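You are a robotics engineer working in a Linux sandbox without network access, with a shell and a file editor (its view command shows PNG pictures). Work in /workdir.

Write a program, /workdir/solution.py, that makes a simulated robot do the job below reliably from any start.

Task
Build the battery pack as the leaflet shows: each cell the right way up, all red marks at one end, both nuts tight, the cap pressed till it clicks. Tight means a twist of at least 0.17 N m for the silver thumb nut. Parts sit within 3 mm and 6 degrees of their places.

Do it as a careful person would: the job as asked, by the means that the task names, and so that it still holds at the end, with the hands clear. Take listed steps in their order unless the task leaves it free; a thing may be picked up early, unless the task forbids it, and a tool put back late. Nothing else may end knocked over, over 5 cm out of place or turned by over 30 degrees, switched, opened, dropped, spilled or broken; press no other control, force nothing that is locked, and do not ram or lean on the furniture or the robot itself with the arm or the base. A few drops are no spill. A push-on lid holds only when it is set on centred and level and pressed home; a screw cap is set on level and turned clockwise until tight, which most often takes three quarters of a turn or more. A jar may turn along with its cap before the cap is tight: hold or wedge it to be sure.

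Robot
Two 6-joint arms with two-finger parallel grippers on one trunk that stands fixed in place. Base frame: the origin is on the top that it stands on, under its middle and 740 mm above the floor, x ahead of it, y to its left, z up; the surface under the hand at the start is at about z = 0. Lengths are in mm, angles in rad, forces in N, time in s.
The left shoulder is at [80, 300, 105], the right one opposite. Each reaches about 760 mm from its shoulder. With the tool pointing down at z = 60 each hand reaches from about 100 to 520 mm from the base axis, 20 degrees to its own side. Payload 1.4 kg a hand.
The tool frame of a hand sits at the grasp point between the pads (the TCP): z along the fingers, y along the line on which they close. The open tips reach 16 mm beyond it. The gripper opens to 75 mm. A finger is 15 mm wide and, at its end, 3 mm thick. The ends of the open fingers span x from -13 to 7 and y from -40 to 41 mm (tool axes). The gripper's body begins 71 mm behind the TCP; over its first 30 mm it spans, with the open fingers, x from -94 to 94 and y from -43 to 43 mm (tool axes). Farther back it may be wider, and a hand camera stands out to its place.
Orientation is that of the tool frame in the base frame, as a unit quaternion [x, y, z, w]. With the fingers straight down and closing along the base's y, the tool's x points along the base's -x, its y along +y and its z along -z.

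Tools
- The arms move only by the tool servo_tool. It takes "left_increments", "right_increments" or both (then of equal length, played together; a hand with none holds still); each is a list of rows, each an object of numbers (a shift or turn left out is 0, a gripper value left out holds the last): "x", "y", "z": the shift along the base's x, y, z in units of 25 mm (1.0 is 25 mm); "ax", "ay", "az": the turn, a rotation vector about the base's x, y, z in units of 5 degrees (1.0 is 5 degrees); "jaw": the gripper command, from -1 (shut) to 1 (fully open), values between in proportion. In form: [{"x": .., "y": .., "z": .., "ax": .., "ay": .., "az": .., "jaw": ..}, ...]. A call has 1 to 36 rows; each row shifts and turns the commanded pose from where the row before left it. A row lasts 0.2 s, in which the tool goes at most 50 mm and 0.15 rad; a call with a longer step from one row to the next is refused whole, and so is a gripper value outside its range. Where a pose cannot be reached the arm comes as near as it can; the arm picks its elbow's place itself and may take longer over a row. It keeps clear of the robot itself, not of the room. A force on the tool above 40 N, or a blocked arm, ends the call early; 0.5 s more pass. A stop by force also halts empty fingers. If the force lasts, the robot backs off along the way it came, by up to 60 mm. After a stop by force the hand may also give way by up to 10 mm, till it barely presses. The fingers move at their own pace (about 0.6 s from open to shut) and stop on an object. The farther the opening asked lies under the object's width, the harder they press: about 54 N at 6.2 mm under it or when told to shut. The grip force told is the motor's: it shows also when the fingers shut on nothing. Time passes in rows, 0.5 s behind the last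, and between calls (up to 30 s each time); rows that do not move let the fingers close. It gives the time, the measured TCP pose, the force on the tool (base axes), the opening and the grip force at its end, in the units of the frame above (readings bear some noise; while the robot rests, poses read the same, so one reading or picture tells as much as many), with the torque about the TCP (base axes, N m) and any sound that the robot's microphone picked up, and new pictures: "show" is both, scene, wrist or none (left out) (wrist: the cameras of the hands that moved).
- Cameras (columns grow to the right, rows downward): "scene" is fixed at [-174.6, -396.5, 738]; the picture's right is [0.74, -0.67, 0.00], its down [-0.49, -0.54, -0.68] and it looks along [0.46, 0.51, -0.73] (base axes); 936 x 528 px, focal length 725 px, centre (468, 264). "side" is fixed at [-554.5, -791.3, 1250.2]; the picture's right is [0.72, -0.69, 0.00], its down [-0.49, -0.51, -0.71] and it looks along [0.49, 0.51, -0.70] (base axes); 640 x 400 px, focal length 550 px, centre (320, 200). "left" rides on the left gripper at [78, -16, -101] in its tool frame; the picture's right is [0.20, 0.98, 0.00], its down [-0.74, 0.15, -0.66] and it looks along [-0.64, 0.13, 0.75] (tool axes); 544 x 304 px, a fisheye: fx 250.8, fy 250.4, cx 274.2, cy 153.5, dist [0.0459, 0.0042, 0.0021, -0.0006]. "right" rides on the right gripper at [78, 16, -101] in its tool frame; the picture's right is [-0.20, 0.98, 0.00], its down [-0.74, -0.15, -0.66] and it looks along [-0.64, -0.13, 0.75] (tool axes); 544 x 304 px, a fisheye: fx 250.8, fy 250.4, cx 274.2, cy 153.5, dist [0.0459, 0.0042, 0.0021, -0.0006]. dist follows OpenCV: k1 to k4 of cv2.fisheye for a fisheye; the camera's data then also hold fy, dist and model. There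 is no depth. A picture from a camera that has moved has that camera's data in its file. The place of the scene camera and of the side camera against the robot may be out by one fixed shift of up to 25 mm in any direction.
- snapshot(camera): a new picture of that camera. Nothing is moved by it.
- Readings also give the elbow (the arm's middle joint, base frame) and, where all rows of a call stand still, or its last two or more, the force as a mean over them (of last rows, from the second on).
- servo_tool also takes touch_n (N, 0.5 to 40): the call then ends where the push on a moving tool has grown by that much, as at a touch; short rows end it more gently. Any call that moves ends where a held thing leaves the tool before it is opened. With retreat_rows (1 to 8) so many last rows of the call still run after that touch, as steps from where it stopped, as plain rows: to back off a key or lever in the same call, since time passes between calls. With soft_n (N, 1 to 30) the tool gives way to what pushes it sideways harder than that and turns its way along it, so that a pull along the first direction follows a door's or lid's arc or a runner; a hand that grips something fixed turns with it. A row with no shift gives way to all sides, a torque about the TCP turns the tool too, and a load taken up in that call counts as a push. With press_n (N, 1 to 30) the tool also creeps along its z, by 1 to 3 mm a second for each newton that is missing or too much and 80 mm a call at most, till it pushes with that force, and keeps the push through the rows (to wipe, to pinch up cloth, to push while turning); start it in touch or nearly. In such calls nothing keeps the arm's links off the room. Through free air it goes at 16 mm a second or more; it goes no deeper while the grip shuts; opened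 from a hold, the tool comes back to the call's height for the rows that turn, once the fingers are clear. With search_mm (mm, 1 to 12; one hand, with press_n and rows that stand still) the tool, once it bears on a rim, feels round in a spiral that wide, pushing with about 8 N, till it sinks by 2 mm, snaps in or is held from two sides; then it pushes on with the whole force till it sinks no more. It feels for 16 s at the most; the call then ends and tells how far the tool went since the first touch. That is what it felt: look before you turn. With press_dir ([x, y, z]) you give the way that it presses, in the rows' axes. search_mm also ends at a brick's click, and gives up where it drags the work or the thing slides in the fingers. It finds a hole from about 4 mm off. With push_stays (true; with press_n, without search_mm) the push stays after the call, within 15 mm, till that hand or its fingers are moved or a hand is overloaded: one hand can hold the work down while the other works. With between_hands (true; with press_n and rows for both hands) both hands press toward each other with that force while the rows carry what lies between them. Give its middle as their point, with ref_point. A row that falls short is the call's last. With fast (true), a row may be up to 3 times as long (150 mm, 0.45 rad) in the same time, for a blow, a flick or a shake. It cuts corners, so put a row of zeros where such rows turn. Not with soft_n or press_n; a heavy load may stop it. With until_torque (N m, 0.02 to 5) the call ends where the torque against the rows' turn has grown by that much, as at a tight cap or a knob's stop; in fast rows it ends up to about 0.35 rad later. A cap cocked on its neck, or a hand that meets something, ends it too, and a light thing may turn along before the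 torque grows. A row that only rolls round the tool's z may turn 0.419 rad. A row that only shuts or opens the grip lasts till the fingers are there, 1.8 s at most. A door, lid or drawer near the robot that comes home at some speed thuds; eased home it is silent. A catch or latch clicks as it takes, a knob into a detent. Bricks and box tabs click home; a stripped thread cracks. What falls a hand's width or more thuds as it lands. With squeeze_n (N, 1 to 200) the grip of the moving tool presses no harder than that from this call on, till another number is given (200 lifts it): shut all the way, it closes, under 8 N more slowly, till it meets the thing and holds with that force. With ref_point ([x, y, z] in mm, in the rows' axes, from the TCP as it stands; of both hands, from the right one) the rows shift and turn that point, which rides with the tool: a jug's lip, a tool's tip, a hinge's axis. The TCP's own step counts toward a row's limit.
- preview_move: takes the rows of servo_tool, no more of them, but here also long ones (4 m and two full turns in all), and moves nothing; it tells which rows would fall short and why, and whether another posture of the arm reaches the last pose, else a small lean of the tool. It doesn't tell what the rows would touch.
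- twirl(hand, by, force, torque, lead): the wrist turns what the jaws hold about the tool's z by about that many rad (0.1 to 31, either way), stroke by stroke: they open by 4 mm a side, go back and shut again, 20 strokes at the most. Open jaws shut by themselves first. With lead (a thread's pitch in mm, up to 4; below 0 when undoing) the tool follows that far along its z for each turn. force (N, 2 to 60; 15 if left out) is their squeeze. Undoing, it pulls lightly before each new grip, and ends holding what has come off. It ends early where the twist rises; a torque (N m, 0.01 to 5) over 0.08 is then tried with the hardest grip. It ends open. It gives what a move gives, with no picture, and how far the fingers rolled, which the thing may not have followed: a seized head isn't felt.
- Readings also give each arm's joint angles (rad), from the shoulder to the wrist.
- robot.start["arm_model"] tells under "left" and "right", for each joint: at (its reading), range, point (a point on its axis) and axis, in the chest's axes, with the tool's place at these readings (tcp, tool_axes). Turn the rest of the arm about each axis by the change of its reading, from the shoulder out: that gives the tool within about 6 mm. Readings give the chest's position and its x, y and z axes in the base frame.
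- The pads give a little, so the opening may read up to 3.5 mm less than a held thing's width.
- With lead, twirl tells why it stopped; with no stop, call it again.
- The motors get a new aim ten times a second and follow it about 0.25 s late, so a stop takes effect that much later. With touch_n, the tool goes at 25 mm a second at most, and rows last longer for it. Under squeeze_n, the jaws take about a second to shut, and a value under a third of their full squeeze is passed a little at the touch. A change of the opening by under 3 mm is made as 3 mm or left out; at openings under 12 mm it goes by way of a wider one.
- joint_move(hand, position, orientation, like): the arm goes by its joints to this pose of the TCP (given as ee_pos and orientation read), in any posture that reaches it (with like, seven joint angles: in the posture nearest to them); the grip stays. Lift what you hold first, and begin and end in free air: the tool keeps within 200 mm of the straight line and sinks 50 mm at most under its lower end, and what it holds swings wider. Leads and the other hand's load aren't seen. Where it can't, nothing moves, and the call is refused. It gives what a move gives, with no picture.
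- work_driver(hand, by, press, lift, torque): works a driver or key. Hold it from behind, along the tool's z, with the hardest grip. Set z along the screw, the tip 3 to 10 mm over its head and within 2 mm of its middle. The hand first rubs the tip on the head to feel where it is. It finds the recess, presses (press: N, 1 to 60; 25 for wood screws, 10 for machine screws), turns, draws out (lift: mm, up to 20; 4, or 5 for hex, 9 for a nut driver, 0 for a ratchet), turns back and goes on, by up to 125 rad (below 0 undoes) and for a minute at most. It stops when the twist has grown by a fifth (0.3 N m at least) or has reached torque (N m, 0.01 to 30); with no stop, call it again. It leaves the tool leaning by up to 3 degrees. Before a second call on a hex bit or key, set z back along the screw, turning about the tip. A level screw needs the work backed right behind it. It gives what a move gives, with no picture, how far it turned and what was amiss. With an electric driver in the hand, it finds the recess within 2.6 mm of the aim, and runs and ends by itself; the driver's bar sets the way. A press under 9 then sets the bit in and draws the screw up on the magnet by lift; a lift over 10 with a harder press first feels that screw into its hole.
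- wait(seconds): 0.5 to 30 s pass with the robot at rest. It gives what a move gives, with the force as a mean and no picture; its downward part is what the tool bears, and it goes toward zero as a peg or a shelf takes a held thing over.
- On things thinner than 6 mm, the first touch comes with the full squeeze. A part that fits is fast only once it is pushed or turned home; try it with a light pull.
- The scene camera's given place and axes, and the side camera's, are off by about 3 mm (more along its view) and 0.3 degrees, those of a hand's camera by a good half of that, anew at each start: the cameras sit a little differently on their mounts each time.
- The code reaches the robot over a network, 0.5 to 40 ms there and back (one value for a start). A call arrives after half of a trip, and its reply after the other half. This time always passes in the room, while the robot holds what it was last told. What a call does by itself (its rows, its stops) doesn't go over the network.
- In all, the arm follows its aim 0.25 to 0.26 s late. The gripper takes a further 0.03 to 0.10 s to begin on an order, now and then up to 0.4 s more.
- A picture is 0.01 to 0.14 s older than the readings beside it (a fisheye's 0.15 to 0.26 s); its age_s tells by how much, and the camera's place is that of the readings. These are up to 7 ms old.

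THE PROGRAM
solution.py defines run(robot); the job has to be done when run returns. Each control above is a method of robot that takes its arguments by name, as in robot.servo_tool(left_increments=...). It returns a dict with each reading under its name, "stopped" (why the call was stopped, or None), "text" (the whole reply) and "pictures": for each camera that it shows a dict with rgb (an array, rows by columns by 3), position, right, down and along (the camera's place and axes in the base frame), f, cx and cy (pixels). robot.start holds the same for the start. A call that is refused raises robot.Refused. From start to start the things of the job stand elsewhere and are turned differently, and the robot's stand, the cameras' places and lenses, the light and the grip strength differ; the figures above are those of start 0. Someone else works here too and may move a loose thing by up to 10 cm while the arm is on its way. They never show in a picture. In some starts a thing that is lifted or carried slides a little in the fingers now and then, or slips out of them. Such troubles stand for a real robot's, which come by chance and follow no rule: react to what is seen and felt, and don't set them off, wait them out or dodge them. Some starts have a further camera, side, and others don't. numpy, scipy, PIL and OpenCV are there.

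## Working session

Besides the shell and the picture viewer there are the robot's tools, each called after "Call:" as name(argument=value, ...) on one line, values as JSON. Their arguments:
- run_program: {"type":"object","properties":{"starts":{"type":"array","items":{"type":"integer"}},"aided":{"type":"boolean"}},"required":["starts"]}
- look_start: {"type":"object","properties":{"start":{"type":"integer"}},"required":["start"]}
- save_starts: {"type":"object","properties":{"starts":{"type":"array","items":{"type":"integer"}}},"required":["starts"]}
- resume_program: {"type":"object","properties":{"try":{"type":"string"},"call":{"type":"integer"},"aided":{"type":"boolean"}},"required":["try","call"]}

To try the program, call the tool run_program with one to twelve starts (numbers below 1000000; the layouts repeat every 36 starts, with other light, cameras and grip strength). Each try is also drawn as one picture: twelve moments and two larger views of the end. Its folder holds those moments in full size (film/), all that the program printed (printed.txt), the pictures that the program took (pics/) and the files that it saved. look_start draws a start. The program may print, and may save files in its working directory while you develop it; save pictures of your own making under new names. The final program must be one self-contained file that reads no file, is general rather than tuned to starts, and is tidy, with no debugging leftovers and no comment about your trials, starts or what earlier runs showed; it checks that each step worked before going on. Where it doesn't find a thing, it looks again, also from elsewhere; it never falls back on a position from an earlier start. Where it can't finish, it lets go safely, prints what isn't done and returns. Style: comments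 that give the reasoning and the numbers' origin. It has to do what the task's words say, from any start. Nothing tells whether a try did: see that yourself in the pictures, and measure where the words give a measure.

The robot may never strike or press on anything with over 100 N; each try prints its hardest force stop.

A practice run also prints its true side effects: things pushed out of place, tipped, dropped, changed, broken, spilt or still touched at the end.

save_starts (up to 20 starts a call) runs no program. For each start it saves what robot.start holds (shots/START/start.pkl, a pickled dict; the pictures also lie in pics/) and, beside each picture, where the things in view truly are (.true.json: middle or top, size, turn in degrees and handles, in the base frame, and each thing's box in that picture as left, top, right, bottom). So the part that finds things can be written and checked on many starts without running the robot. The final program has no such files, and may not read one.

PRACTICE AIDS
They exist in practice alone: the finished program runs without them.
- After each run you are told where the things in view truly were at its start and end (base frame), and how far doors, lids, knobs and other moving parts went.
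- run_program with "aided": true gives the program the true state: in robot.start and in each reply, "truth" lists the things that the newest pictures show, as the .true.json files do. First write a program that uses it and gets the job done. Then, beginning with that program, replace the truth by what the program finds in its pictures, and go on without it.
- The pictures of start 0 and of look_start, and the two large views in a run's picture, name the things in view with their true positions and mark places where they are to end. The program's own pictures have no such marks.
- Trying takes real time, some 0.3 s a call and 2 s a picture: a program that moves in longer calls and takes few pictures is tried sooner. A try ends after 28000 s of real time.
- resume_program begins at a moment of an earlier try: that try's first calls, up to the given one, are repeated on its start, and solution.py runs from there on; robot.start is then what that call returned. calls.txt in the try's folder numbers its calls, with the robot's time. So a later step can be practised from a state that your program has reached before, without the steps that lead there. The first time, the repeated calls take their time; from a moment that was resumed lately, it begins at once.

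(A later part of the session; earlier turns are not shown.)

```bash
cd /workdir && cat src/10_geometry.py src/60_motion.py
```

```text
import copy
import itertools

import cv2
import numpy as np
from scipy.spatial import ConvexHull
from scipy.spatial.transform import Rotation

RNG = np.random.default_rng(0)
DEG = np.pi / 180
HANDS = ("left", "right")
SIDE = {"left": 1, "right": -1}
OTHER = {"left": "right", "right": "left"}


# ------------------------------------------------------------------ poses
# A pose is a 4 x 4 matrix, in mm. A twist is a shift and a rotation vector.

def rot(vector):
    return cv2.Rodrigues(np.asarray(vector, float))[0]


def rotvec(M):
    return Rotation.from_matrix(M[:3, :3]).as_rotvec()


def pose(R=np.eye(3), p=(0, 0, 0)):
    M = np.eye(4)
    M[:3, :3], M[:3, 3] = R, p
    return M


def shift(x=0, y=0, z=0):
    return pose(p=(x, y, z))


def turn(x=0, y=0, z=0):
    return pose(rot((x, y, z)))


def inv(M):
    return pose(M[:3, :3].T, -M[:3, :3].T @ M[:3, 3])


def carry(M, points):
    return np.asarray(points) @ M[:3, :3].T + M[:3, 3]


def exp(twist):
    return pose(rot(twist[3:]), twist[:3])


def log(M):
    return np.r_[M[:3, 3], rotvec(M)]


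def skew(v):
    return np.array([[0, -v[2], v[1]], [v[2], 0, -v[0]], [-v[1], v[0], 0]])


def adjoint(M):
    """Takes a small twist in the axes of M to those that M is given in."""
    A = np.zeros((6, 6))
    A[:3, :3] = A[3:, 3:] = M[:3, :3]
    A[:3, 3:] = skew(M[:3, 3]) @ M[:3, :3]
    return A


def spread(*sigmas):
    """A twist's covariance from its scatter in mm and degrees."""
    return np.diag((np.array(sigmas) * (1, 1, 1, DEG, DEG, DEG)) ** 2)


def spread_at(M, *sigmas):
    """The same for a scatter about another point and along its axes."""
    return adjoint(M) @ spread(*sigmas) @ adjoint(M).T


def blend(A, B, t):
    return pose(rot(t * rotvec(B @ inv(A))) @ A[:3, :3], A[:3, 3] + t * (B[:3, 3] - A[:3, 3]))


def unit(v):
    return v / (np.linalg.norm(v, axis=-1, keepdims=True) + 1e-12)


def heading(M):
    return np.arctan2(M[1, 0], M[0, 0])


def tilt(M):
    return np.arccos(np.clip(M[2, 2], -1, 1))


def grid(*axes):
    return np.stack(np.meshgrid(*axes, indexing="ij"), -1).reshape(-1, len(axes)).astype(float)


# -------------------------------------------------------------- kinematics
# Link lengths and joint ranges are those of robot.start["arm_model"]. The
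# joints are base, shoulder, elbow, wrist pitch, wrist yaw and roll.

Q_LOW = np.array([-2.5, -1.536, -1.536, -1.536, -1.536, -2.06])
Q_HIGH = np.array([2.5, 2.06, 1.483, 1.536, 1.536, 2.06])
JOINT_AXIS = (2, 1, 1, 1, 2, 0)
LINK_SHIFT = ((0, 0, 0), (20, 0, 0), (0, 0, 264), (245, 0, 60), (74, 0, 0), (0, 0, 0))
TOOL = pose(rot((0, np.pi / 2, 0)), (166.3, 0, -44))
DOWN = turn(y=np.pi)


def arm_base(hand):
    return np.array([60, 300 * SIDE[hand], 105.0])


def link_poses(q, hand):
    """The six links' poses and, last, the tool's."""
    M, out = pose(p=arm_base(hand)), []
    for angle, axis, step in zip(q, JOINT_AXIS, LINK_SHIFT):
        M = M @ pose(rot(np.eye(3)[axis] * angle), step)
        out.append(M)
    return out + [M @ TOOL]


def fk(q, hand):
    return link_poses(q, hand)[-1]


def ik(M, hand):
    """Joints for one tool pose or a stack of them, elbow up; NaN out of reach."""
    R = M[..., :3, :3]
    wrist = M[..., :3, 3] - R @ np.array([44, 0, 166.3]) - arm_base(hand)
    base = np.arctan2(wrist[..., 1], wrist[..., 0])
    c, s = np.cos(base), np.sin(base)
    ahead = c * R[..., 0, 2] + s * R[..., 1, 2]
    yaw = np.arcsin(np.clip(c * R[..., 1, 2] - s * R[..., 0, 2], -1, 1))
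    pitch = (np.arctan2(-R[..., 2, 2], ahead) + np.pi / 2) % (2 * np.pi) - np.pi / 2
    u = np.hypot(wrist[..., 0], wrist[..., 1]) - 20 - 74 * np.cos(pitch)
    v = wrist[..., 2] + 74 * np.sin(pitch)
    upper, fore = 264, np.hypot(245, 60)
    cosine = (u * u + v * v - upper ** 2 - fore ** 2) / (2 * upper * fore)
    bend = np.arccos(np.where(np.abs(cosine) < 0.985, cosine, np.nan))
    shoulder = np.arctan2(u, v) - np.arctan2(fore * np.sin(bend), upper + fore * np.cos(bend))
    elbow = bend - np.arctan2(245, 60)
    up = np.stack([c * np.sin(pitch), s * np.sin(pitch), np.cos(pitch)], -1)
    roll = np.arctan2((up * R[..., :, 1]).sum(-1), -(up * R[..., :, 0]).sum(-1))
    return np.stack([base, shoulder, elbow, pitch - shoulder - elbow, yaw, roll], -1)


def joint_room(q):
    """How far the nearest joint stop is, in rad; negative if there is no such posture."""
    return np.nan_to_num(np.minimum(q - Q_LOW, Q_HIGH - q).min(-1), nan=-1)


def joint_twists(q, hand):
    """The twist of the tool, in its own axes, for a unit turn of each joint."""
    *links, tool = link_poses(q, hand)
    return np.stack([adjoint(inv(tool) @ L)[:, 3 + axis] for L, axis in zip(links, JOINT_AXIS)], 1)


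# Rough centres of mass (mm, link axes) and masses (kg): they only give the sag its shape.
LINK_MASSES = ((1, (0, 0, 132), 1.2), (2, (120, 0, 50), 1.0), (3, (55, 0, 30), 0.45),
               (4, (10, 0, 0), 0.4), (5, (85, 0, -10), 0.7))


def gravity_torques(q, hand):
    links, torque = link_poses(q, hand), np.zeros(6)
    for k, centre, mass in LINK_MASSES:
        at = carry(links[k], centre)
        for j in range(1, k + 1):
            arm, axis = at - links[j][:3, 3], links[j][:3, JOINT_AXIS[j]]
            torque[j] += 0.00981 * mass * (arm[0] * axis[1] - arm[1] * axis[0])
    return torque


def read_pose(reply, hand):
    return pose(Rotation.from_quat(reply[hand + "_orientation"]).as_matrix(), reply[hand + "_ee_pos"])

# ------------------------------------------------------------------ motion

ROW_TIME = 0.2
ROW_SHIFT, ROW_TURN = 46, 0.14          # just under what a row may do
FULL_OPEN = 75


class Stuck(Exception):
    """A move or a step cannot go on as it was planned."""


def gap(bodies, points, limit=20.0):
    """The least distance from the bodies to the points, up to a limit."""
    for M, solid in bodies:
        off = points - carry(M, solid.centre)
        near = points[np.einsum("ij,ij->i", off, off) < (solid.radius + max(limit, 0)) ** 2]
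        if len(near):
            limit = min(limit, solid.distance((near - M[:3, 3]) @ M[:3, :3]).min())
    return limit


ARM_SKINS = {solid: solid.skin(9) for solid in
             [s for _, s in FINGERS + list(ARM_BODY)] + HAND_BODY + list(CAMERA_BOX.values())}

# The robot's mast stands on a foot at the origin and leans back by 23 degrees.
MAST = np.concatenate([prism(0, 0, 58, (0, 60), 16).skin(8),
                       carry(shift(z=60) @ turn(y=-23 * DEG), prism(0, 0, 30, (0, 500)).skin(14))])


class Room:
    """What one arm has to keep clear of; the other arm as it stands, or in the posture `beside`."""

    def __init__(self, arms, hand, but=(), beside=None):
        belief, other = arms.belief, OTHER[hand]
        self.hand = hand
        clouds = [carry(belief.where(t), t.shape.skin) for t in belief.things if t not in (*but, *belief.family(hand))]
        near = arm_solids(belief.true_joints(other) if beside is None else beside, other, arms.width(other))
        near.append((link_poses(belief.true_joints(hand), hand)[0], ARM_BODY[0][1]))
        clouds += [carry(M, ARM_SKINS[solid]) for M, solid in near] + [MAST]
        land = np.c_[MAP_XY[::2, ::2].reshape(-1, 2), arms.ground[::2, ::2].ravel()]
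        self.wood = land[land[:, 2] == WOOD_TOP]
        self.hard = np.concatenate(clouds + [land[(land[:, 2] > 0) & (land[:, 2] != WOOD_TOP)]])

    def clearance(self, q, width, load=(), wood=False):
        """The room left round the arm at true joints q; the fingertips may reach the table."""
        bodies = arm_solids(q, self.hand, width)[2:]
        tool = fk(q, self.hand)
        points = self.wood if wood else self.hard
        points = points[np.abs(points[:, :2] - tool[:2, 3]).max(1) < 330]
        tips = [b for b in bodies if b[1].corners[:, 2].max() == TIP]
        bulk = [b for b in bodies if b[1].corners[:, 2].max() != TIP]
        lowest = min(carry(M, solid.corners)[:, 2].min() for M, solid in bulk)
        # Far from the fingertips the shapes and their places are less sure, hence the 2 mm.
        return gap(tips + [(tool @ M, solid) for M, solid in load], points, min(gap(bulk, points), lowest + 4) - 2)


def eased(count):
    """Fractions of a way for so many rows, gentle at both ends."""
    t = np.arange(1, count + 1) / count
    return 0.35 * t + 0.65 * (0.5 - 0.5 * np.cos(np.pi * t))


class Arms:
    """Moves the two arms, to true poses, and keeps the belief in step with the readings."""

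    def __init__(self, robot):
        self.robot, self.reply = robot, robot.start
        self.belief = Belief(robot.start)
        self.aims = {hand: read_pose(robot.start, hand) for hand in HANDS}      # where the rows have left off
        self.ground = np.zeros(MAP_XY.shape[:2])

    def width(self, hand):
        return self.reply[hand + "_gripper_width"]

    def held(self, hand):
        return next((t for t in self.belief.things if t.parent == hand), None)

    def load(self, hand):
        thing = self.held(hand)
        return [(thing.pose, solid) for solid in thing.shape.solids] if thing else []

    def call(self, tool, **arguments):
        try:
            self.reply = getattr(self.robot, tool)(**arguments)
        except self.robot.Refused as refusal:
            raise Stuck(f"{tool} was refused: {refusal}") from refusal
        self.belief.follow({hand: read_joints(self.reply, hand) for hand in HANDS})
        return self.reply

    def play(self, paths, widths=None, **options):
        """Runs poses, as the readings would give them, as rows. Returns why it stopped early, or None."""
        count = max(map(len, paths.values()))
        for first in range(0, count, 36):
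            arguments = {}
            for hand, path in paths.items():
                rows = arguments[hand + "_increments"] = []
                for M in (list(path) + [path[-1]] * (count - len(path)))[first:first + 36]:
                    step = np.r_[(M - self.aims[hand])[:3, 3] / 25, rotvec(M @ inv(self.aims[hand])) / (5 * DEG)]
                    rows.append(dict(zip(("x", "y", "z", "ax", "ay", "az"), step.tolist())))
                    self.aims[hand] = M
                if hand in (widths or {}):
                    rows[0]["jaw"] = float(np.clip(2 * widths[hand] / FULL_OPEN - 1, -1, 1))
            reply = self.call("servo_tool", **arguments, **options)
            short = "out of reach" in reply["text"]
            for hand in paths:
                if reply["stopped"] or short or "press_n" in options or "soft_n" in options:
                    self.aims[hand] = read_pose(reply, hand)
            if reply["stopped"] or short:
                return reply["stopped"] or "out of reach"
        return None

    def as_read(self, hand, M):
        """The joint readings at which the tool truly has this pose."""
        q = ik(M, hand)
        if joint_room(q) < -0.06:
            raise Stuck("a pose is out of reach")
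        return q - self.belief.error(hand, q)

    def joint_rows(self, hand, postures, pace=1.0):
        knots = np.array([ik(self.aims[hand], hand)] + list(postures))
        knots[0] = self.belief.joints[hand] if np.isnan(knots[0]).any() else knots[0]
        fine = np.concatenate([np.linspace(a, b, 12, endpoint=False) for a, b in zip(knots, knots[1:])] + [knots[-1:]])
        poses = [fk(q, hand) for q in fine]
        effort = np.cumsum([0] + [max(np.linalg.norm((b - a)[:3, 3]) / ROW_SHIFT,
                                      np.linalg.norm(rotvec(b @ inv(a))) / ROW_TURN, 1e-6)
                                  for a, b in zip(poses, poses[1:])])
        at = effort[-1] * eased(int(1.42 * effort[-1] / pace) + 2)
        return [fk(q, hand) for q in np.stack([np.interp(at, effort, column) for column in fine.T], 1)]

    def route(self, hand, goal, width):
        """True postures that lead to a goal posture with room to spare."""
        room, start, load = Room(self, hand), self.belief.true_joints(hand), self.load(hand)

        def clear(q):
            low = min([carry(fk(q, hand) @ M, s.corners)[:, 2].min() for M, s in load] + [fk(q, hand)[2, 3] - TIP])
            return min(room.clearance(q, width, load), low - WOOD_TOP + 12)

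        def tightest(way, floor):
            least = 20
            for a, b in zip([start] + way, way):
                for q in np.linspace(a, b, int(np.abs(b - a) @ (24, 22, 20, 12, 10, 6)) + 2)[1:]:
                    # Near its ends a way need have no more room than they have.
                    ends = [c - 1.5 + 12 * np.abs(q - end).max() for end, c in ((start, first), (goal, last))]
                    least = min(least, clear(q) - min(12, *ends))
                    if least < floor:
                        return least
            return least

        def raised(q, by):
            return np.clip(q - by * np.array([0, 0.55, 0.45, 0, 0, 0]), Q_LOW + 0.1, Q_HIGH - 0.1)

        first, last = clear(start), clear(goal)
        ways = [[goal]] + [[raised(start, a), raised(goal, b), goal] for a, b in
                           ((0.15, 0.15), (0.35, 0.35), (0.35, 0), (0, 0.35), (0.6, 0.6))]
        best, best_way = -np.inf, None
        for i in range(120):
            if i < len(ways):
                way = ways[i]
            else:       # none of the plain ways will do, so the best one is bent at random
                vias = best_way[:-1] or np.linspace(start, goal, 4)[1:3]
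                way = [raised(q + RNG.normal(0, RNG.choice((0.04, 0.15, 0.35)), 6), 0) for q in vias] + [goal]
            spare = tightest(way, best)
            if spare > best:
                best, best_way = spare, way
            if best >= (0 if i < 40 else -4):
                break
        if best < -7:
            raise Stuck("there is no free way for the arm")
        return best_way

    def travel(self, hand, goal, width=None):
        """Goes through free air to a true pose or posture."""
        goal = ik(goal, hand) if goal.ndim == 2 else goal
        if joint_room(goal) < -0.06:
            raise Stuck("a pose is out of reach")
        way = self.route(hand, goal, max(self.width(hand), width or 0))
        postures = [np.clip(q - self.belief.error(hand, q), Q_LOW + 0.01, Q_HIGH - 0.01) for q in way]
        stop = self.play({hand: self.joint_rows(hand, postures)}, None if width is None else {hand: width})
        if stop:
            raise Stuck(f"the {hand} arm stopped on its way: {stop}")

    def line(self, hand, goal, speed):
        """Rows straight from where the rows left off to a pose in reading terms, at so many mm a second."""
        start = self.aims[hand]
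        count = max(np.linalg.norm((goal - start)[:3, 3]) / (speed * ROW_TIME),
                    1.5 * np.linalg.norm(rotvec(goal @ inv(start))) / ROW_TURN)
        return [blend(start, goal, t) for t in eased(int(count) + 1)]

    def glide(self, hand, goal, speed=70, width=None, **options):
        """Goes straight to a true pose. Returns why it stopped early, or None."""
        rows = self.line(hand, fk(self.as_read(hand, goal), hand), speed)
        return self.play({hand: rows}, None if width is None else {hand: width}, **options)

    def settle(self, hand, goal, tolerance=1.0, tries=5, reach=20):
        """Friction leaves the tool a millimetre or two off. Small steps work that off, sideways above all,
        for the held part or else the fingertips, out to `reach` from their middle."""
        held = self.held(hand)
        tip = np.array([0, 0, TIP]) if held is None else held.pose[:3, 3]
        for _ in range(tries):
            now = self.belief.where(hand)
            off, turned = carry(now, tip) - carry(goal, tip), rotvec(now @ inv(goal))
            if np.linalg.norm(off[:2]) + reach * abs(turned[2]) < tolerance and abs(off[2]) < max(tolerance, 1.3):
                return True
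            step = self.aims[hand] @ exp(0.7 * log(inv(now) @ goal))
            if joint_room(ik(step, hand)) < 0.005 or self.play({hand: [step]}):
                break
        return False

    def jaws(self, hand, width, **options):
        self.play({hand: [self.aims[hand]] * 2}, {hand: width}, **options)
        return self.width(hand)

    def look(self, *hands):
        self.play({hand: [self.aims[hand]] for hand in hands}, show="wrist")
        views = [View(self.reply, hand) for hand in hands]
        for view in views:
            self.belief.aim(view)
        return views
```

```bash
cd /workdir && cat src/20_solids.py src/30_views.py src/35_shapes.py
```

```text
# ------------------------------------------------------------------ solids

class Solid:
    """A convex body: it blocks sight lines and is kept clear of."""

    def __init__(self, corners):
        self.corners = np.asarray(corners, float)
        self.planes = np.unique(ConvexHull(self.corners).equations.round(6), axis=0)
        self.centre = (self.corners.min(0) + self.corners.max(0)) / 2
        self.radius = np.linalg.norm(self.corners - self.centre, axis=1).max()

    def distance(self, points):
        """Negative inside; outside, a lower bound on the distance."""
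        return (points @ self.planes[:, :3].T + self.planes[:, 3]).max(-1)

    def blocks(self, eye, points, grow=0.0):
        a = self.planes[:, :3] @ eye + self.planes[:, 3] - grow
        b = points @ self.planes[:, :3].T + self.planes[:, 3] - grow
        t = a / np.where(np.abs(a - b) < 1e-9, 1e-9, a - b)
        enter = np.where((a > 0) & (b <= 0), t, 0).max(1)
        leave = np.where((a <= 0) & (b > 0), t, 1).min(1)
        return (enter < leave) & ~((a > 0) & (b > 0)).any(1)

    def skin(self, step):
        """Points all over the surface, about a step apart."""
        out = []
        for a, b, c in self.corners[ConvexHull(self.corners).simplices]:
            n = int(max(np.linalg.norm(b - a), np.linalg.norm(c - a), np.linalg.norm(c - b)) / step) + 1
            w = grid(range(n + 1), range(n + 1)) / n
            w = w[w.sum(1) < 1.001]
            out.append(a + w[:, :1] * (b - a) + w[:, 1:] * (c - a))
        out = np.concatenate(out)
        return out[np.unique(np.round(out / (0.8 * step)), axis=0, return_index=True)[1]]


def cuboid(xs, ys, zs):
    return Solid(grid(xs, ys, zs))


def prism(x, y, r, zs, sides=10):
    angles = np.arange(sides) * 2 * np.pi / sides
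    return Solid([(x + r * np.cos(a), y + r * np.sin(a), z) for a in angles for z in zs])


def hidden(eye, points, bodies, grow=0.0):
    """Which points the bodies, pairs of a pose and a solid, hide from the eye."""
    out = np.zeros(len(points), bool)
    rays = points - eye
    for M, solid in bodies:
        to = carry(M, solid.centre) - eye
        along = np.clip(rays @ to / (rays * rays).sum(1), 0, 1)
        near = ~out & (np.linalg.norm(along[:, None] * rays - to, axis=1) < solid.radius + grow + 1)
        if near.any():
            back = inv(M)
            out[near] = solid.blocks(carry(back, eye), carry(back, points[near]), grow)
    return out


# Cuts through a finger as the cameras show it: z, least x, greatest x and thickness, in tool axes.
TIP = 16
FINGER_CUTS = ((TIP, -9, 6, 3), (0, -22, 6, 6), (-20, -42, 4, 13), (-40, -72, 2, 25), (-58, -94, 0, 28))
FINGERS = [(side, Solid([(x, side * y, z) for z, *xs, thick in cuts for x in xs for y in (0, thick)]))
           for side in (1, -1) for cuts in zip(FINGER_CUTS, FINGER_CUTS[1:])]
HAND_BODY = [cuboid((-90, -3), (-45, 45), (-110, -60)), prism(-44, 0, 32, (-175, -110)),
             cuboid((-20, 75), (-22, 22), (-126, -98))]
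CAMERA_BOX = {hand: cuboid((66, 104), np.array([-22, 22]) - 16 * SIDE[hand], (-126, -82)) for hand in HANDS}
# Boxes round the links, by link number and in link axes.
ARM_BODY = ((0, cuboid((-40, 54), (-44, 44), (-105, 36))), (1, cuboid((-36, 36), (-42, 42), (-30, 300))),
            (2, cuboid((-35, 275), (-36, 36), (-30, 92))), (3, cuboid((-30, 105), (-40, 40), (-35, 75))))


def hand_solids(hand, width, camera=True):
    """Poses in tool axes and solids of a gripper opened to this width."""
    body = HAND_BODY + [CAMERA_BOX[hand]] if camera else HAND_BODY[:2]
    return [(shift(y=side * width / 2), s) for side, s in FINGERS] + [(np.eye(4), s) for s in body]


def arm_solids(q, hand, width, camera=True):
    links = link_poses(q, hand)
    return ([(links[k], s) for k, s in ARM_BODY]
            + [(links[-1] @ M, s) for M, s in hand_solids(hand, width, camera)])
# ---------------------------------------------------------------- pictures

def ramp(x, zero, one):
    return np.clip((x - zero) / (one - zero), 0, 1)


def hues(low, high, saturation):
    """How far a colour lies in a band of hues (degrees) and is strong enough."""
    def grade(h, s, v):
        off = np.abs((h - (low + high) / 2 + 180) % 360 - 180) - (high - low) / 2
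        return ramp(off, 6, 0) * ramp(s, saturation - 0.2, saturation) * ramp(s * v, 0.06, 0.14)
    return grade


def greys(low, high):
    def grade(h, s, v):
        return ramp(s * v, 0.22 + 0.1 * v, 0.1 + 0.1 * v) * ramp(v, low - 0.2, low) * ramp(v, high + 0.2, high)
    return grade


# Graded 0 to 1 from hue, saturation and value, with the bare table at value 1. The bands are wide,
# as the cameras differ and a bright one washes the colours out.
COLOURS = {
    "any": lambda h, s, v: np.ones_like(v),
    "red": hues(-18, 7, 0.45), "orange": hues(12, 34, 0.62), "copper": hues(10, 28, 0.55), "brass": hues(25, 60, 0.55),
    "yellow": hues(43, 62, 0.72), "green": hues(115, 155, 0.35), "teal": hues(165, 195, 0.42),
    "blue": hues(208, 238, 0.42), "wood": hues(26, 46, 0.32),
    "black": greys(0, 0.5), "dark": greys(0, 0.9), "pale": greys(0.55, 9), "white": greys(1.2, 9),
    "table": lambda h, s, v: ramp(s, 0.2, 0.12) * ramp(v, 0.62, 0.72) * ramp(v, 1.35, 1.25),
    "light": lambda h, s, v: v * (1 - s),
}
COLOUR_NAMES = list(COLOURS)


def sample(image, uv, method=cv2.INTER_LINEAR):
    flat = np.nan_to_num(uv).astype(np.float32).reshape(-1, 2)
    count = len(flat)
    flat = np.pad(flat, ((0, -count % 1024), (0, 0))).reshape(-1, 1024, 2)
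    out = cv2.remap(image, flat, None, method, borderMode=cv2.BORDER_REPLICATE)
    return out.reshape((-1,) + image.shape[2:])[:count].reshape(uv.shape[:-1] + image.shape[2:])


def read_joints(reply, hand):
    """The joint readings are rounded and the pose is noisy; together they are better than either."""
    raw, side = reply[hand + "_joint angles"], SIDE[hand]
    q = np.array([-side * raw[0], raw[1], raw[3] - np.pi / 2, raw[4], side * (raw[5] - np.pi / 2), -side * raw[6]])
    J = joint_twists(q, hand)[:3]
    miss = carry(inv(fk(q, hand)), reply[hand + "_ee_pos"])
    return q + J.T @ np.linalg.solve(J @ J.T + np.eye(3) * (0.25 / (0.04 * DEG)) ** 2, miss)


def camera_mount(reply, hand):
    picture = reply["pictures"][hand]
    u, _, vt = np.linalg.svd(np.array([picture[k] for k in ("right", "down", "along")]).T)
    return inv(read_pose(reply, hand)) @ pose(u @ vt, picture["position"])


class View:
    """A picture of a hand's fisheye camera, with the readings that go with it."""

    def __init__(self, reply, hand):
        picture = reply["pictures"][hand]
        self.hand, self.rgb = hand, np.ascontiguousarray(picture["rgb"])
        self.focal = np.array([picture["f"], picture["fy"]])
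        self.centre = np.array([picture["cx"], picture["cy"]])
        self.dist = np.asarray(picture["dist"])
        self.size = np.array(self.rgb.shape[1::-1])
        self.joints = {h: read_joints(reply, h) for h in HANDS}
        self.widths = {h: reply[h + "_gripper_width"] for h in HANDS}
        self.camera = self.robot = self.white = None
        self.maps = {}

    def radius(self, angle):
        a, k = angle * angle, self.dist
        return angle * (1 + a * (k[0] + a * (k[1] + a * (k[2] + a * k[3]))))

    def pixels(self, local):
        r = np.hypot(local[..., 0], local[..., 1]) + 1e-9
        return self.centre + self.focal * local[..., :2] * (self.radius(np.arctan2(r, local[..., 2])) / r)[..., None]

    def project(self, points):
        return self.pixels(carry(inv(self.camera), points))

    def rays(self, uv):
        """Unit sight lines in the camera's axes."""
        xy = (uv - self.centre) / self.focal
        r = np.linalg.norm(xy, axis=-1) + 1e-9
        table = np.linspace(0, 1.5, 300)
        angle = np.interp(r, self.radius(table), table)
        return np.concatenate([xy * (np.sin(angle) / r)[..., None], np.cos(angle)[..., None]], -1)

    def ground(self, uv, z=0.0):
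        """Where sight lines meet a level plane; far off for those that do not."""
        rays, eye = self.rays(uv) @ self.camera[:3, :3].T, self.camera[:3, 3]
        return eye + rays * ((eye[2] - z) / np.maximum(-rays[..., 2:], 0.02))

    def inside(self, uv, border=3):
        """The lens leaves the picture's corners black, beyond 66 degrees."""
        return (((uv > border) & (uv < self.size - 1 - border)).all(-1)
                & (np.linalg.norm((uv - self.centre) / self.focal, axis=-1) < 1.15))

    def cached(self, key, make):
        if key not in self.maps:
            self.maps[key] = make()
        return self.maps[key]

    def free(self):
        """Per pixel, 1 where the robot does not stand in the picture."""
        def make():
            w, h = self.size // 4
            uv = grid(np.arange(h) * 4 + 1.5, np.arange(w) * 4 + 1.5)[:, ::-1]
            far = carry(self.camera, 900 * self.rays(uv))
            clear = self.inside(uv, 0) & ~hidden(self.camera[:3, 3], far, self.robot, 2.5)
            return cv2.resize(clear.reshape(h, w).astype(np.float32), tuple(self.size))
        return self.cached("free", make)

    def dazzled(self):
        """Whether the camera is so bright that the table and white things look alike."""
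        return self.white.max() > 215

    def balanced(self):
        """Colours scaled so that the bare table reads 1, 1, 1."""
        return self.cached("balanced", lambda: self.rgb.astype(np.float32) / self.white.astype(np.float32))

    def linear(self):
        """Blur mixes light, so edges lie in their true places once the gamma of 2.2 is undone."""
        return self.cached("linear", lambda: self.balanced() ** 2.2)

    def hsv(self):
        return self.cached("hsv", lambda: cv2.split(
            cv2.cvtColor(cv2.GaussianBlur(self.balanced(), (0, 0), 0.6), cv2.COLOR_RGB2HSV)))

    def colour(self, name):
        return self.cached(name, lambda: COLOURS[name](*self.hsv()).astype(np.float32))


def table_colour(views):
    """The commonest greyish colour on the table in front of the robot."""
    found = []
    for view in views:
        points = np.c_[grid(np.arange(100, 460, 8), np.arange(-450, 600, 8)), np.zeros(45 * 132)]
        uv = view.project(points)
        found.append(sample(view.rgb, uv[view.inside(uv) & (sample(view.free(), uv) > 0.99)]))
    found = np.concatenate(found).astype(float)
    found = found[(found.min(1) > 0.72 * found.max(1)) & (found.min(1) > 45)]
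    level = np.median(found.mean(1))
    return np.median(found[np.abs(found.mean(1) / level - 1) < 0.15], axis=0)
# ------------------------------------------------------------------ shapes

EX, EY, EZ = np.eye(3)
FLAT = np.zeros(3)


class Shape:
    """A part as the edges that a camera can see of it, and as solids.

    An edge sample has a place, a tangent, the way into its own face, that face's normal and the
    normal of the face beyond it, the colours on its two sides and which side is lighter (if known).
    """

    def __init__(self):
        self.samples, self.tubes, self.solids, self.raised = [], [], [], []

    def edge(self, at, tangent, inward, normal, beyond, colour, outside="any", lighter=0, crease=True,
             window=(0, 0, 0, 0)):
        self.samples.append(np.r_[at, tangent, inward, normal, beyond, COLOUR_NAMES.index(colour),
                                  COLOUR_NAMES.index(outside), lighter, crease, window])

    def line(self, a, b, step, trim, *rest, **more):
        a, b = np.asarray(a, float), np.asarray(b, float)
        length = np.linalg.norm(b - a)
        count = max(2, int((length - 2 * trim) / step) + 1)
        for t in np.linspace(trim, length - trim, count) if length > 2 * trim + 1 else ():
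            self.edge(a + t * unit(b - a), unit(b - a), *rest, **more)

    def box(self, xs, ys, zs, colour, step=7, trim=2.0, lighter=0, raised=False, crease=True):
        solid = cuboid(xs, ys, zs)
        (self.raised if raised else self.solids).append(solid)
        ends, axes = np.array([xs, ys, zs], float), np.eye(3)
        for face, other, run in itertools.permutations(range(3)):
            for i, j in itertools.product((0, 1), repeat=2):
                a, b = np.zeros(3), np.zeros(3)
                a[face] = b[face] = ends[face, i]
                a[other] = b[other] = ends[other, j]
                a[run], b[run] = ends[run]
                beyond = axes[other] * (2 * j - 1)
                self.line(a, b, step, trim, -beyond, axes[face] * (2 * i - 1), beyond, colour,
                          lighter=lighter, crease=crease and face == 2)

    def patch(self, xs, ys, z, colour, outside, step=4, lighter=0):
        for x, sign in zip(xs, (1, -1)):
            self.line((x, ys[0], z), (x, ys[1], z), step, 2, sign * EX, EZ, FLAT, colour, outside, lighter)
        for y, sign in zip(ys, (1, -1)):
            self.line((xs[0], y, z), (xs[1], y, z), step, 2, sign * EY, EZ, FLAT, colour, outside, lighter)

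    @staticmethod
    def ring(x, y, z, r, count):
        for angle in (np.arange(count) + 0.5) * 2 * np.pi / count:
            out = np.array([np.cos(angle), np.sin(angle), 0])
            yield np.array([x, y, z]) + r * out, np.cross(EZ, out), out

    def spot(self, x, y, z, r, colour, outside, count=8, lighter=0, up=1):
        for at, tangent, out in self.ring(x, y, z, r, count):
            self.edge(at, tangent, -out, up * EZ, FLAT, colour, outside, lighter)

    def bore(self, x, y, zs, r, colour, count=12, lighter=1):
        """A hole right through: the near rim and, through it, the far wall's end."""
        for near, far, up in ((zs[1], zs[0], EZ), (zs[0], zs[1], -EZ)):
            for at, tangent, out in self.ring(x, y, near, r, count):
                self.edge(at, tangent, out, up, -out, colour, lighter=lighter, crease=False)
                self.edge(at + (far - near) * EZ, tangent, up, -out, -up, colour, lighter=lighter,
                          crease=False, window=(x, y, near, r - 0.7))

    def cylinder(self, x, y, zs, r, colour, count=16, ends=(True, True), step=6, lighter=0, raised=False):
        (self.raised if raised else self.solids).append(prism(x, y, r, zs))
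        self.tubes += [(x, y, z, r, COLOUR_NAMES.index(colour), lighter)
                       for z in np.linspace(zs[0] + 2, zs[1] - 2, max(2, int((zs[1] - zs[0]) / step)))]
        for z, up, shown in zip(zs, (-EZ, EZ), ends):
            for at, tangent, out in self.ring(x, y, z, r, count) if shown else ():
                self.edge(at, tangent, -out, up, out, colour, lighter=lighter)
                self.edge(at, tangent, -up, out, up, colour, lighter=lighter, crease=False)

    def done(self):
        self.samples, self.tubes = np.array(self.samples), np.array(self.tubes).reshape(-1, 6)
        self.solids += self.raised
        self.skin = np.concatenate([s.skin(4) for s in self.solids])
        self.corners = np.concatenate([s.corners for s in self.solids])
        return self

    def facing(self, eye):
        """The samples that face an eye given in the part's axes, with the cylinders' outlines."""
        s = self.samples.copy()
        sight = unit(eye - s[:, :3])
        crease = (sight * s[:, 12:15]).sum(1) > 0.03
        keep = ((sight * s[:, 9:12]).sum(1) > 0.03) & (~crease | (s[:, 18] > 0))
        s[crease, 16], s[crease, 17] = s[crease, 15], 0
        through = s[:, :2] + sight[:, :2] * ((s[:, 21] - s[:, 2]) / (sight[:, 2] + 1e-9))[:, None]
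        keep &= (s[:, 22] == 0) | (np.linalg.norm(through - s[:, 19:21], axis=1) < s[:, 22])
        out, t = [s[keep]], self.tubes
        to = np.c_[eye[:2] - t[:, :2], np.zeros(len(t))]
        lean = (t[:, 3] / np.linalg.norm(to, axis=1))[:, None]
        for side in (1, -1):
            radial = unit(to) * lean + side * np.cross(EZ, unit(to)) * np.sqrt(np.abs(1 - lean ** 2))
            rows = np.zeros((len(t), s.shape[1]))
            rows[:, :3], rows[:, 5], rows[:, 6:9] = t[:, :3] + t[:, 3:4] * radial, 1, -radial
            rows[:, 15], rows[:, 17] = t[:, 4], t[:, 5]
            # Seen nearly end on, a glossy side mirrors what is behind it and shows no outline.
            out.append(rows[np.linalg.norm(to, axis=1) > 0.45 * np.abs(eye[2] - t[:, 2]) + t[:, 3]])
        s = np.concatenate(out)
        lifted = s[:, :3] + 1.5 * unit(eye - s[:, :3])
        return s[~hidden(eye, lifted, [(np.eye(4), solid) for solid in self.raised], -0.6)]


# The sizes below were measured in the hand cameras' pictures. A part's origin is the middle of its
# underside (a cell's: its middle, with the red end up) and the red marks lie toward -x.
LONG, WIDE = (-70, 70), (-29, 29)
CELL_HOLES = [(x, y) for x in (-36, -12, 12, 36) for y in (-12, 12)]
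STUDS = (-60, 60)
CASE_TOP, SLEEVE_TOP, STUD_TOP, SLOT_Y = 30, 62, 103, 25.4
CELL_RADIUS, CELL_HALF, PLUG_X = 9, 32.5, -12


def red_marks(shape, z, outside):
    for ys in ((13.5, 23.5), (-23.5, -13.5)):
        shape.patch((-68, -52), ys, z, "red", outside, step=3)


def case_shape():
    s = Shape()
    s.box(LONG, WIDE, (0, CASE_TOP), "dark", trim=6)
    red_marks(s, CASE_TOP, "dark")
    for x, y in CELL_HOLES:
        for at, tangent, out in s.ring(x, y, CASE_TOP, 9.5, 12):
            s.edge(at, tangent, out, EZ, FLAT, "dark", lighter=1)
    for x in STUDS:
        s.cylinder(x, 0, (CASE_TOP, SLEEVE_TOP), 5.5, "dark", ends=(False, False), raised=True)
        s.cylinder(x, 0, (SLEEVE_TOP, STUD_TOP), 3, "any", count=8, ends=(False, True), raised=True)
    return s.done()


def cell_shape():
    s = Shape()
    s.cylinder(0, 0, (-CELL_HALF, 19.5), CELL_RADIUS, "teal", ends=(False, False), step=4)
    for at, tangent, out in s.ring(0, 0, -CELL_HALF, CELL_RADIUS, 16):
        s.edge(at, tangent, EZ, out, -EZ, "teal", crease=False)
    s.spot(0, 0, -CELL_HALF, 6.7, "any", "any", count=14, up=-1)
    s.cylinder(0, 0, (19.5, 32), CELL_RADIUS, "red", ends=(False, True), step=3)
    for at, tangent, out in s.ring(0, 0, 19.5, CELL_RADIUS, 16):
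        s.edge(at, tangent, EZ, out, FLAT, "red", "teal")
    s.spot(0, 0, CELL_HALF, 4, "any", "red", count=10)
    return s.done()


def panel_shape():
    s = Shape()
    s.box((-45, 45), (-1, 1), (0, 50), "yellow", step=4, crease=False)
    return s.done()


def frame_shape():
    s = Shape()
    s.box(LONG, WIDE, (0, 5.3), "pale", trim=6, lighter=1)
    for x, y in CELL_HOLES:
        s.bore(x, y, (0, 5.3), 9.5, "pale")
    for x in STUDS:
        s.bore(x, 0, (0, 5.3), 3.3, "pale", count=10)
    return s.done()


def board_shape():
    s = Shape()
    s.box(LONG, WIDE, (0, 3.5), "green", step=5, trim=5, crease=False)
    red_marks(s, 3.5, "green")
    for x in STUDS:
        s.bore(x, 0, (0, 3.5), 3.3, "green", count=10, lighter=0)
    for x in (-30, -18, -6, 6):
        s.patch((x - 4.5, x + 4.5), (5.7, 16.3), 5, "dark", "green", step=3)
    s.patch((24, 36), (-2, 10), 5, "dark", "green", step=3)
    return s.done()


def cover_shape():
    s = Shape()
    s.box(LONG, WIDE, (0, 9), "dark", step=5, trim=6)
    red_marks(s, 9, "dark")
    for x in STUDS:
        s.spot(x, 0, 9, 3.2, "dark", "dark", count=10, lighter=-1)
    s.box((PLUG_X - 7.8, PLUG_X + 7.8), (-3.8, 3.8), (9, 17.5), "brass", step=2.5, raised=True)
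    return s.done()


def plate_shape(colour, half):
    s = Shape()
    s.box((-half, half), (-22.5, 22.5), (0, 2.2), "copper", step=4, trim=3, crease=False)
    s.box((2.5 - half, half - 2.5), (-16.7, 16.7), (2.2, 11.8), colour, step=4, raised=True)
    s.spot(0, 0, 12, 3.7, "brass", colour)
    return s.done()


def nut_shape():
    s = Shape()
    s.cylinder(0, 0, (2, 12), 12.3, "pale", count=28, step=3)
    for z, up in ((0, -1), (12, 1)):
        s.spot(0, 0, z, 3.2, "any", "pale", count=12, lighter=-1, up=up)
    return s.done()


def cap_shape():
    s = Shape()
    s.box((-10.7, 10.7), (-6.5, 6.5), (0, 13.7), "orange", step=2.5)
    return s.done()


SHAPES = {"case": case_shape(), "cell": cell_shape(), "panel": panel_shape(), "frame": frame_shape(),
          "board": board_shape(), "cover": cover_shape(), "red plate": plate_shape("red", 10),
          "black plate": plate_shape("dark", 10), "blue plate": plate_shape("blue", 22),
          "nut": nut_shape(), "cap": cap_shape()}
SLABS = ("frame", "board", "cover")
```

```bash
cd /workdir && cat src/40_fit.py src/45_belief.py src/70_scene.py
```

```text
# ------------------------------------------------------ fitting to pictures

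STEP = 0.5          # px between the samples of a profile across an edge
RACK = cuboid((-50, 50), (-50, 50), (0, 18))        # hides the foot of a standing cell or panel
GREY_IDS = [COLOUR_NAMES.index(name) for name in ("any", "dark", "pale")]


class Trace:
    """A shape's visible edges in one view, each with the picture's edges that lie across it."""

    def __init__(self, view, shape, M, blockers):
        eye = view.camera[:3, 3]
        s = shape.facing(carry(inv(M), eye))
        self.view, self.possible = view, len(s)
        at = carry(M, s[:, :3])
        keep = view.inside(view.project(at)) & (carry(inv(view.camera), at)[:, 2] > 10)
        s, at = s[keep], at[keep]
        at = at + 2 * unit(eye - at)
        self.s = s[~hidden(eye, at, view.robot, 1.5) & ~hidden(eye, at, blockers, 0.3)]

    def lay(self, M):
        """Pixel, inward normal and the change across the edge for a twist of the part."""
        at, local = self.s[:, :3], inv(self.view.camera) @ M
        self.uv = self.view.pixels(carry(local, at))
        moves = np.stack([self.view.pixels(carry(local, at + 0.01 * e)) - self.uv for e in np.eye(3)], -1) / 0.01
        self.tangent = unit(np.einsum("nij,nj->ni", moves, self.s[:, 3:6]))
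        normal = self.tangent[:, ::-1] * (-1, 1)
        across = np.einsum("ni,nij->nj", normal, moves)
        sign = np.sign((across * self.s[:, 6:9]).sum(1))[:, None]
        self.normal, across = normal * sign, across * sign
        self.J = np.c_[across, np.cross(at, across)]

    def scan(self, reach):
        """Offsets across each edge, and there the merit and exact place of any edge in the picture."""
        offsets = np.arange(-reach - 2, reach + 2.01, STEP)
        uv = self.uv[:, None] + offsets[:, None] * self.normal[:, None]
        light = sum(sample(self.view.linear(), uv + t * self.tangent[:, None]) for t in (-1, 0, 1)) / 3

        def part(a, k):
            return a[:, 4 + k:a.shape[1] - 4 + k]

        slope = np.linalg.norm(part(light, 2) + part(light, 1) - part(light, -1) - part(light, -2), axis=2)
        contrast = part(light, 3) ** 0.4545 - part(light, -3) ** 0.4545
        merit = ramp(np.linalg.norm(contrast, axis=2), 0.06, 0.22)
        lighter = self.s[:, 17:18]
        merit *= (lighter == 0) | (lighter * contrast[..., 2] > 0)
        inner, outer = self.s[:, 15].astype(int), self.s[:, 16].astype(int)
        for k in set(inner) | set(outer):
            rows = (inner == k) | (outer == k)
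            grade = sample(self.view.colour(COLOUR_NAMES[k]), uv[rows])
            within, without = part(grade, 4), part(grade, -4)
            own, beyond = (inner[rows] == k)[:, None], (outer[rows] == k)[:, None]
            # A coloured face must end at its outline; of a grey one that cannot be told.
            ends = own & (outer[rows] == 0)[:, None] & (k not in GREY_IDS)
            merit[rows] *= (np.where(own, np.minimum(1, 1.5 * within), 1)
                            * np.where(beyond, np.minimum(1, 0.2 + 1.5 * without), 1)
                            * np.where(ends, 1 - 0.8 * without, 1))
        before, after = np.roll(slope, 1, 1), np.roll(slope, -1, 1)
        peak = (slope >= before) & (slope > after)
        peak[:, [0, -1]] = False
        exact = offsets[4:-4] + STEP * np.clip(0.5 * (before - after) / (before - 2 * slope + after - 1e-9), -1, 1)
        return merit * peak, exact


class Fit:
    """A part's pose as pictures show it, near a guess whose twist has the covariance `prior`."""

    def __init__(self, views, shape, guess, prior, blockers=(), blur=1.0):
        self.pose, self.information = guess, np.zeros((6, 6))
        self.quality = self.count = self.shown = 0
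        if shape in (SHAPES["cell"], SHAPES["panel"]) and tilt(guess) < 0.5:
            blockers = list(blockers) + [(shift(*guess[:2, 3]), RACK)]
        self.traces = [t for t in (Trace(v, shape, guess, blockers) for v in views) if len(t.s) >= 6]
        if not self.traces:
            return
        spread = prior
        for _ in range(2):
            spread = self.search(spread, guess, prior)
        self.traces = [t for t in (Trace(v, shape, self.pose, blockers) for v in views) if len(t.s) >= 6]
        for width in (1.5, 0.9) if self.traces else ():
            self.polish(guess, prior, width * blur)

    def lay(self):
        for trace in self.traces:
            trace.lay(self.pose)
        return np.concatenate([trace.J for trace in self.traces])

    def search(self, spread, guess, prior):
        """Draws twists at random, keeps those that put the most edges on edges, and narrows in."""
        J = self.lay()
        reach = int(np.clip(3 * np.sqrt(np.mean((J @ spread * J).sum(1))), 4, 26))
        peaks = np.concatenate([t.scan(reach)[0] for t in self.traces]).astype(np.float32)
        rows = RNG.permutation(len(J))[:260]
        J, peaks, start = J[rows], peaks[rows], log(inv(guess) @ self.pose)
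        mean, cov, penalty = np.zeros(6), spread, np.linalg.inv(prior)
        for _ in range(5):
            width = max(0.8, 0.3 * np.sqrt(np.mean((J @ cov * J).sum(1))))
            soft = cv2.GaussianBlur(peaks, (0, 0), width / STEP, sigmaY=0.01) * (width / STEP * 2.5)
            soft = np.pad(np.minimum(soft, 1), ((0, 0), (1, 1)))
            twists = mean + RNG.standard_normal((500, 6)) @ np.linalg.cholesky(cov + 1e-12 * np.eye(6)).T
            twists[0] = mean
            index = np.clip(np.rint((twists @ J.T + reach) / STEP).astype(int) + 1, 0, soft.shape[1] - 1)
            total = twists + start
            score = soft[np.arange(len(J)), index].mean(1) - 0.004 * (total @ penalty * total).sum(1)
            best = twists[np.argsort(-score)[:25]]
            mean, cov = best[:12].mean(0), 0.8 * np.cov(best.T) + 0.2 * cov
        self.pose = self.pose @ exp(mean)
        return 0.85 * cov + 0.15 * spread

    def polish(self, guess, prior, width):
        J = self.lay()
        merit, exact = (np.concatenate(a) for a in zip(*(t.scan(4) for t in self.traces)))
        pick = np.arange(len(J)), (merit * np.exp(-0.5 * (exact / (1.5 * width)) ** 2)).argmax(1)
        merit, offset = merit[pick], exact[pick]
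        start, twist, penalty = log(inv(guess) @ self.pose), np.zeros(6), np.linalg.inv(prior)
        for _ in range(5):
            miss = offset - J @ twist
            weight = merit / (1 + (2 * miss / width) ** 2)
            # Neighbouring samples err alike, so each counts as if it were good to a pixel only.
            self.information = (J.T * weight) @ J
            twist = np.linalg.solve(self.information + penalty, (J.T * weight) @ offset - penalty @ start)
        self.pose = self.pose @ exp(twist)
        self.offset, self.weight = offset - J @ twist, weight
        self.count, self.shown = len(J), len(J) / sum(t.possible for t in self.traces)
        self.quality = float(np.mean(merit * (np.abs(self.offset) < 1.2 * width)))
# ------------------------------------------------------------------ belief
# The joints are read at the motors. A link truly stands off its reading by a constant, by a sag
# under its load and by a wobble that changes as the arm moves. One Kalman filter holds these, the
# cameras' mounts and all parts, so that every picture betters all that it bears on.

WOBBLE = np.array([0.12, 0.12, 0.12, 0.15, 0.15, 0.15]) * DEG
ARM_BLOCKS = {"offset": np.full(6, 2 * DEG), "sag": np.array([0.01, 0.15, 0.2, 0.5, 0.5, 0.5]) * DEG,
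              "wobble": WOBBLE, "mount": np.sqrt(np.diag(spread(1.5, 1.5, 1.5, 0.2, 0.2, 0.2)))}
FIT_FLOOR = spread(0.12, 0.12, 0.2, 0.15, 0.15, 0.1)      # what a fit is out by however good it is


class Thing:
    """A part. Its pose is given in its parent: the room (None), a hand, or the case."""

    def __init__(self, kind, M, slot):
        self.kind, self.pose, self.slot = kind, M, slot
        self.parent = self.place = None

    @property
    def shape(self):
        return SHAPES[self.kind]


class Belief:
    def __init__(self, start):
        self.mounts = {hand: camera_mount(start, hand) for hand in HANDS}
        self.joints = {hand: read_joints(start, hand) for hand in HANDS}
        sigmas = np.tile(np.concatenate(list(ARM_BLOCKS.values())), 2)
        self.arms, self.cov = np.zeros(len(sigmas)), np.diag(sigmas ** 2)
        self.things, self.white = [], {}

    @staticmethod
    def block(hand, name):
        first = 6 * (len(ARM_BLOCKS) * HANDS.index(hand) + list(ARM_BLOCKS).index(name))
        return slice(first, first + 6)

    def error(self, hand, q):
        offset, sag, wobble = (self.arms[self.block(hand, name)] for name in ("offset", "sag", "wobble"))
        return offset + sag * gravity_torques(q, hand) + wobble

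    def true_joints(self, hand, q=None):
        q = self.joints[hand] if q is None else q
        return q + self.error(hand, q)

    def mount(self, hand):
        return self.mounts[hand] @ exp(self.arms[self.block(hand, "mount")])

    def where(self, what):
        """The true pose of the room, a hand's tool or a thing."""
        if what is None:
            return np.eye(4)
        return fk(self.true_joints(what), what) if what in HANDS else self.where(what.parent) @ what.pose

    def jacobian(self, what):
        """Its twist, in its own axes, for each unknown."""
        J = np.zeros((6, len(self.cov)))
        if what in HANDS:
            twists = joint_twists(self.true_joints(what), what)
            J[:, self.block(what, "offset")] = J[:, self.block(what, "wobble")] = twists
            J[:, self.block(what, "sag")] = twists * gravity_torques(self.joints[what], what)
        elif what is not None:
            J = adjoint(inv(what.pose)) @ self.jacobian(what.parent)
            J[:, what.slot] = np.eye(6)
        return J

    def camera_jacobian(self, hand):
        J = adjoint(inv(self.mount(hand))) @ self.jacobian(hand)
        J[:, self.block(hand, "mount")] = np.eye(6)
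        return J

    def aim(self, view):
        """Tells a view where its camera and the robot stood."""
        joints = {hand: self.true_joints(hand, view.joints[hand]) for hand in HANDS}
        view.camera = fk(joints[view.hand], view.hand) @ self.mount(view.hand)
        view.robot = [body for hand in HANDS
                      for body in arm_solids(joints[hand], hand, view.widths[hand], hand != view.hand)]
        view.white = self.white.get(view.hand)

    def follow(self, joints):
        """The arms have moved: each joint's wobble is forgotten over some degrees of its travel."""
        for hand in HANDS:
            travel = np.abs(joints[hand] - self.joints[hand])
            keep, rows = np.exp(-(travel + 0.3 * travel.max()) / (12 * DEG)), self.block(hand, "wobble")
            self.arms[rows] *= keep
            self.cov[rows] *= keep[:, None]
            self.cov[:, rows] *= keep
            self.cov[rows, rows] += np.diag((1 - keep ** 2) * WOBBLE ** 2)
        self.joints = dict(joints)

    def add(self, kind, M, cov):
        n = len(self.cov)
        self.cov = np.pad(self.cov, (0, 6))
        self.things.append(Thing(kind, M, slice(n, n + 6)))
        self.reset(self.things[-1], None, M, cov)
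        return self.things[-1]

    def reset(self, thing, parent, M, cov):
        thing.parent, thing.pose = parent, M
        self.cov[thing.slot] = self.cov[:, thing.slot] = 0
        self.cov[thing.slot, thing.slot] = cov

    def shake(self, thing, cov):
        self.cov[thing.slot, thing.slot] += cov

    def hand_to(self, thing, parent, cov):
        """Gives a thing another parent where it stands."""
        M = inv(self.where(parent)) @ self.where(thing)
        F = np.eye(len(self.cov))
        F[thing.slot] = self.jacobian(thing) - adjoint(inv(M)) @ self.jacobian(parent)
        self.cov = F @ self.cov @ F.T
        thing.parent, thing.pose = parent, M
        self.shake(thing, cov)

    def correct(self, step):
        self.arms = self.arms + step[:len(self.arms)]
        for thing in self.things:
            thing.pose = thing.pose @ exp(step[thing.slot])

    def learn(self, J, miss, sigmas):
        """Takes in that J times the unknowns' change is `miss`, give or take the sigmas."""
        gain = self.cov @ J.T @ np.linalg.inv(J @ self.cov @ J.T + np.diag(np.square(sigmas)))
        self.cov = self.cov - gain @ J @ self.cov
        self.cov = (self.cov + self.cov.T) / 2
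        self.correct(gain @ miss)

    def rest(self, thing, z, sigma_z, sigma_tilt):
        """Takes in that a thing stands upright with its origin at this height."""
        M = self.where(thing)
        J = np.kron(np.eye(2), M[:3, :3]) @ self.jacobian(thing)
        self.learn(J[2:5], np.r_[z - M[2, 3], np.cross(M[:3, 2] * np.sign(M[2, 2]), EZ)[:2]],
                   (sigma_z, sigma_tilt * DEG, sigma_tilt * DEG))

    def family(self, parent):
        """The things that move with a hand or a thing, that thing included."""
        return [t for t in self.things if parent in (t, t.parent, getattr(t.parent, "parent", t))]

    def bodies(self, but=()):
        return [(self.where(t), solid) for t in self.things if t not in but for solid in t.shape.solids]

    def observe(self, view, thing, need=0.45, mover=None, slacks=()):
        """Fits a thing in a view taken as the arms now stand, and takes the fit in if it is good. It, or the
        `mover` that it rides on, may have shifted unseen by one of the slacks; such a fit must be much better."""
        self.aim(view)
        M, slot, blockers = self.where(thing), (mover or thing).slot, self.bodies(but=[thing])
        J = self.jacobian(thing) - adjoint(inv(M) @ view.camera) @ self.camera_jacobian(view.hand)
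        merit, fit, cov = -1, None, None
        for k, slack in enumerate([0, *slacks]):
            if merit + 0.1 * k < 0.85:
                wider = self.cov.copy()
                wider[slot, slot] += slack
                other = Fit([view], thing.shape, M, J @ wider @ J.T + FIT_FLOOR, blockers)
                if other.quality - 0.1 * k > merit:
                    merit, fit, cov = other.quality - 0.1 * k, other, wider
        fit.good = (fit.quality + merit) / 2 >= need and fit.count >= 14
        if fit.good:
            prior = J @ cov @ J.T + FIT_FLOOR
            gain = cov @ J.T @ np.linalg.inv(prior)
            cov = cov - gain @ (prior - np.linalg.inv(np.linalg.inv(prior) + fit.information)) @ gain.T
            self.cov = (cov + cov.T) / 2
            self.correct(gain @ log(inv(M) @ fit.pose))
        return fit
# ----------------------------------------------------------- looking round

def parked(hand):
    return np.array([0.25 * SIDE[hand], -0.35, 0.1, 1.4, 0, 0])


def survey_postures(hand):
    """With the wrist bent so, the camera looks straight down from some 360 mm, past the shut fingers."""
    for bend, bases in ((-1, (10, 35, 62, -15, -42)), (1, (-62, -35, -10, 15, 42))):
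        for i, base in enumerate(bases):
            shoulder, elbow = ((0.25, -0.2), (-0.1, 0.2))[i % 2]
            yield np.array([base * DEG, shoulder, elbow, 1.45, 0.72 * bend, 1.6 * bend + 0.2 * SIDE[hand]])


class Scene(Arms):
    """Adds the finding of the parts."""

    def both(self, postures, **options):
        stop = self.play({hand: self.joint_rows(hand, [postures[hand]]) for hand in HANDS},
                         dict.fromkeys(HANDS, 0), **options)
        if stop:
            raise Stuck(f"the arms stopped while looking round: {stop}")

    def loose(self, kind=None):
        return [t for t in self.belief.things if t.parent is None and t.kind != "case" and kind in (None, t.kind)]

    def survey(self):
        """Looks over the whole table and finds all loose parts anew."""
        belief, views = self.belief, []
        high = np.array([0.2, -0.35, 1.45, 0, 0])
        if belief.white:
            for hand in HANDS:
                self.travel(hand, np.r_[0, high])
        else:
            self.both({hand: np.r_[belief.joints[hand][0], high] for hand in HANDS})
        for postures in zip(*map(survey_postures, HANDS)):
            self.both(dict(zip(HANDS, postures)))
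            views += self.look(*HANDS)
        self.both({hand: parked(hand) for hand in HANDS})
        now = dict(belief.joints)
        if not belief.white:
            belief.white = {hand: table_colour([v for v in views if v.hand == hand]) for hand in HANDS}
            calibrate(views, belief)
        else:
            calibrate(views, copy.deepcopy(belief))
        for view in views:
            view.maps.clear()
        for thing in self.loose():
            belief.things.remove(thing)
        wanted = {kind: n - sum(t.kind == kind for t in belief.things) for kind, n in COUNTS.items()}
        for kind, M, _ in detect(views, wanted, belief.bodies()):
            thing = belief.add(kind, M, spread(3, 3, 4, 4, 4, 3))
            if kind == "case":
                belief.rest(thing, 0, 0.2, 0.1)
        self.ground = terrain(views, belief.bodies())
        # The large parts, of known size, tell the arms' errors better than specks can.
        for view in views:
            belief.follow(view.joints)
            for thing in belief.things:
                if thing.kind in ("case", "frame", "cover") and view in best_views(views, belief.where(thing), 6):
                    belief.observe(view, thing, 0.6)
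        belief.follow(now)
```

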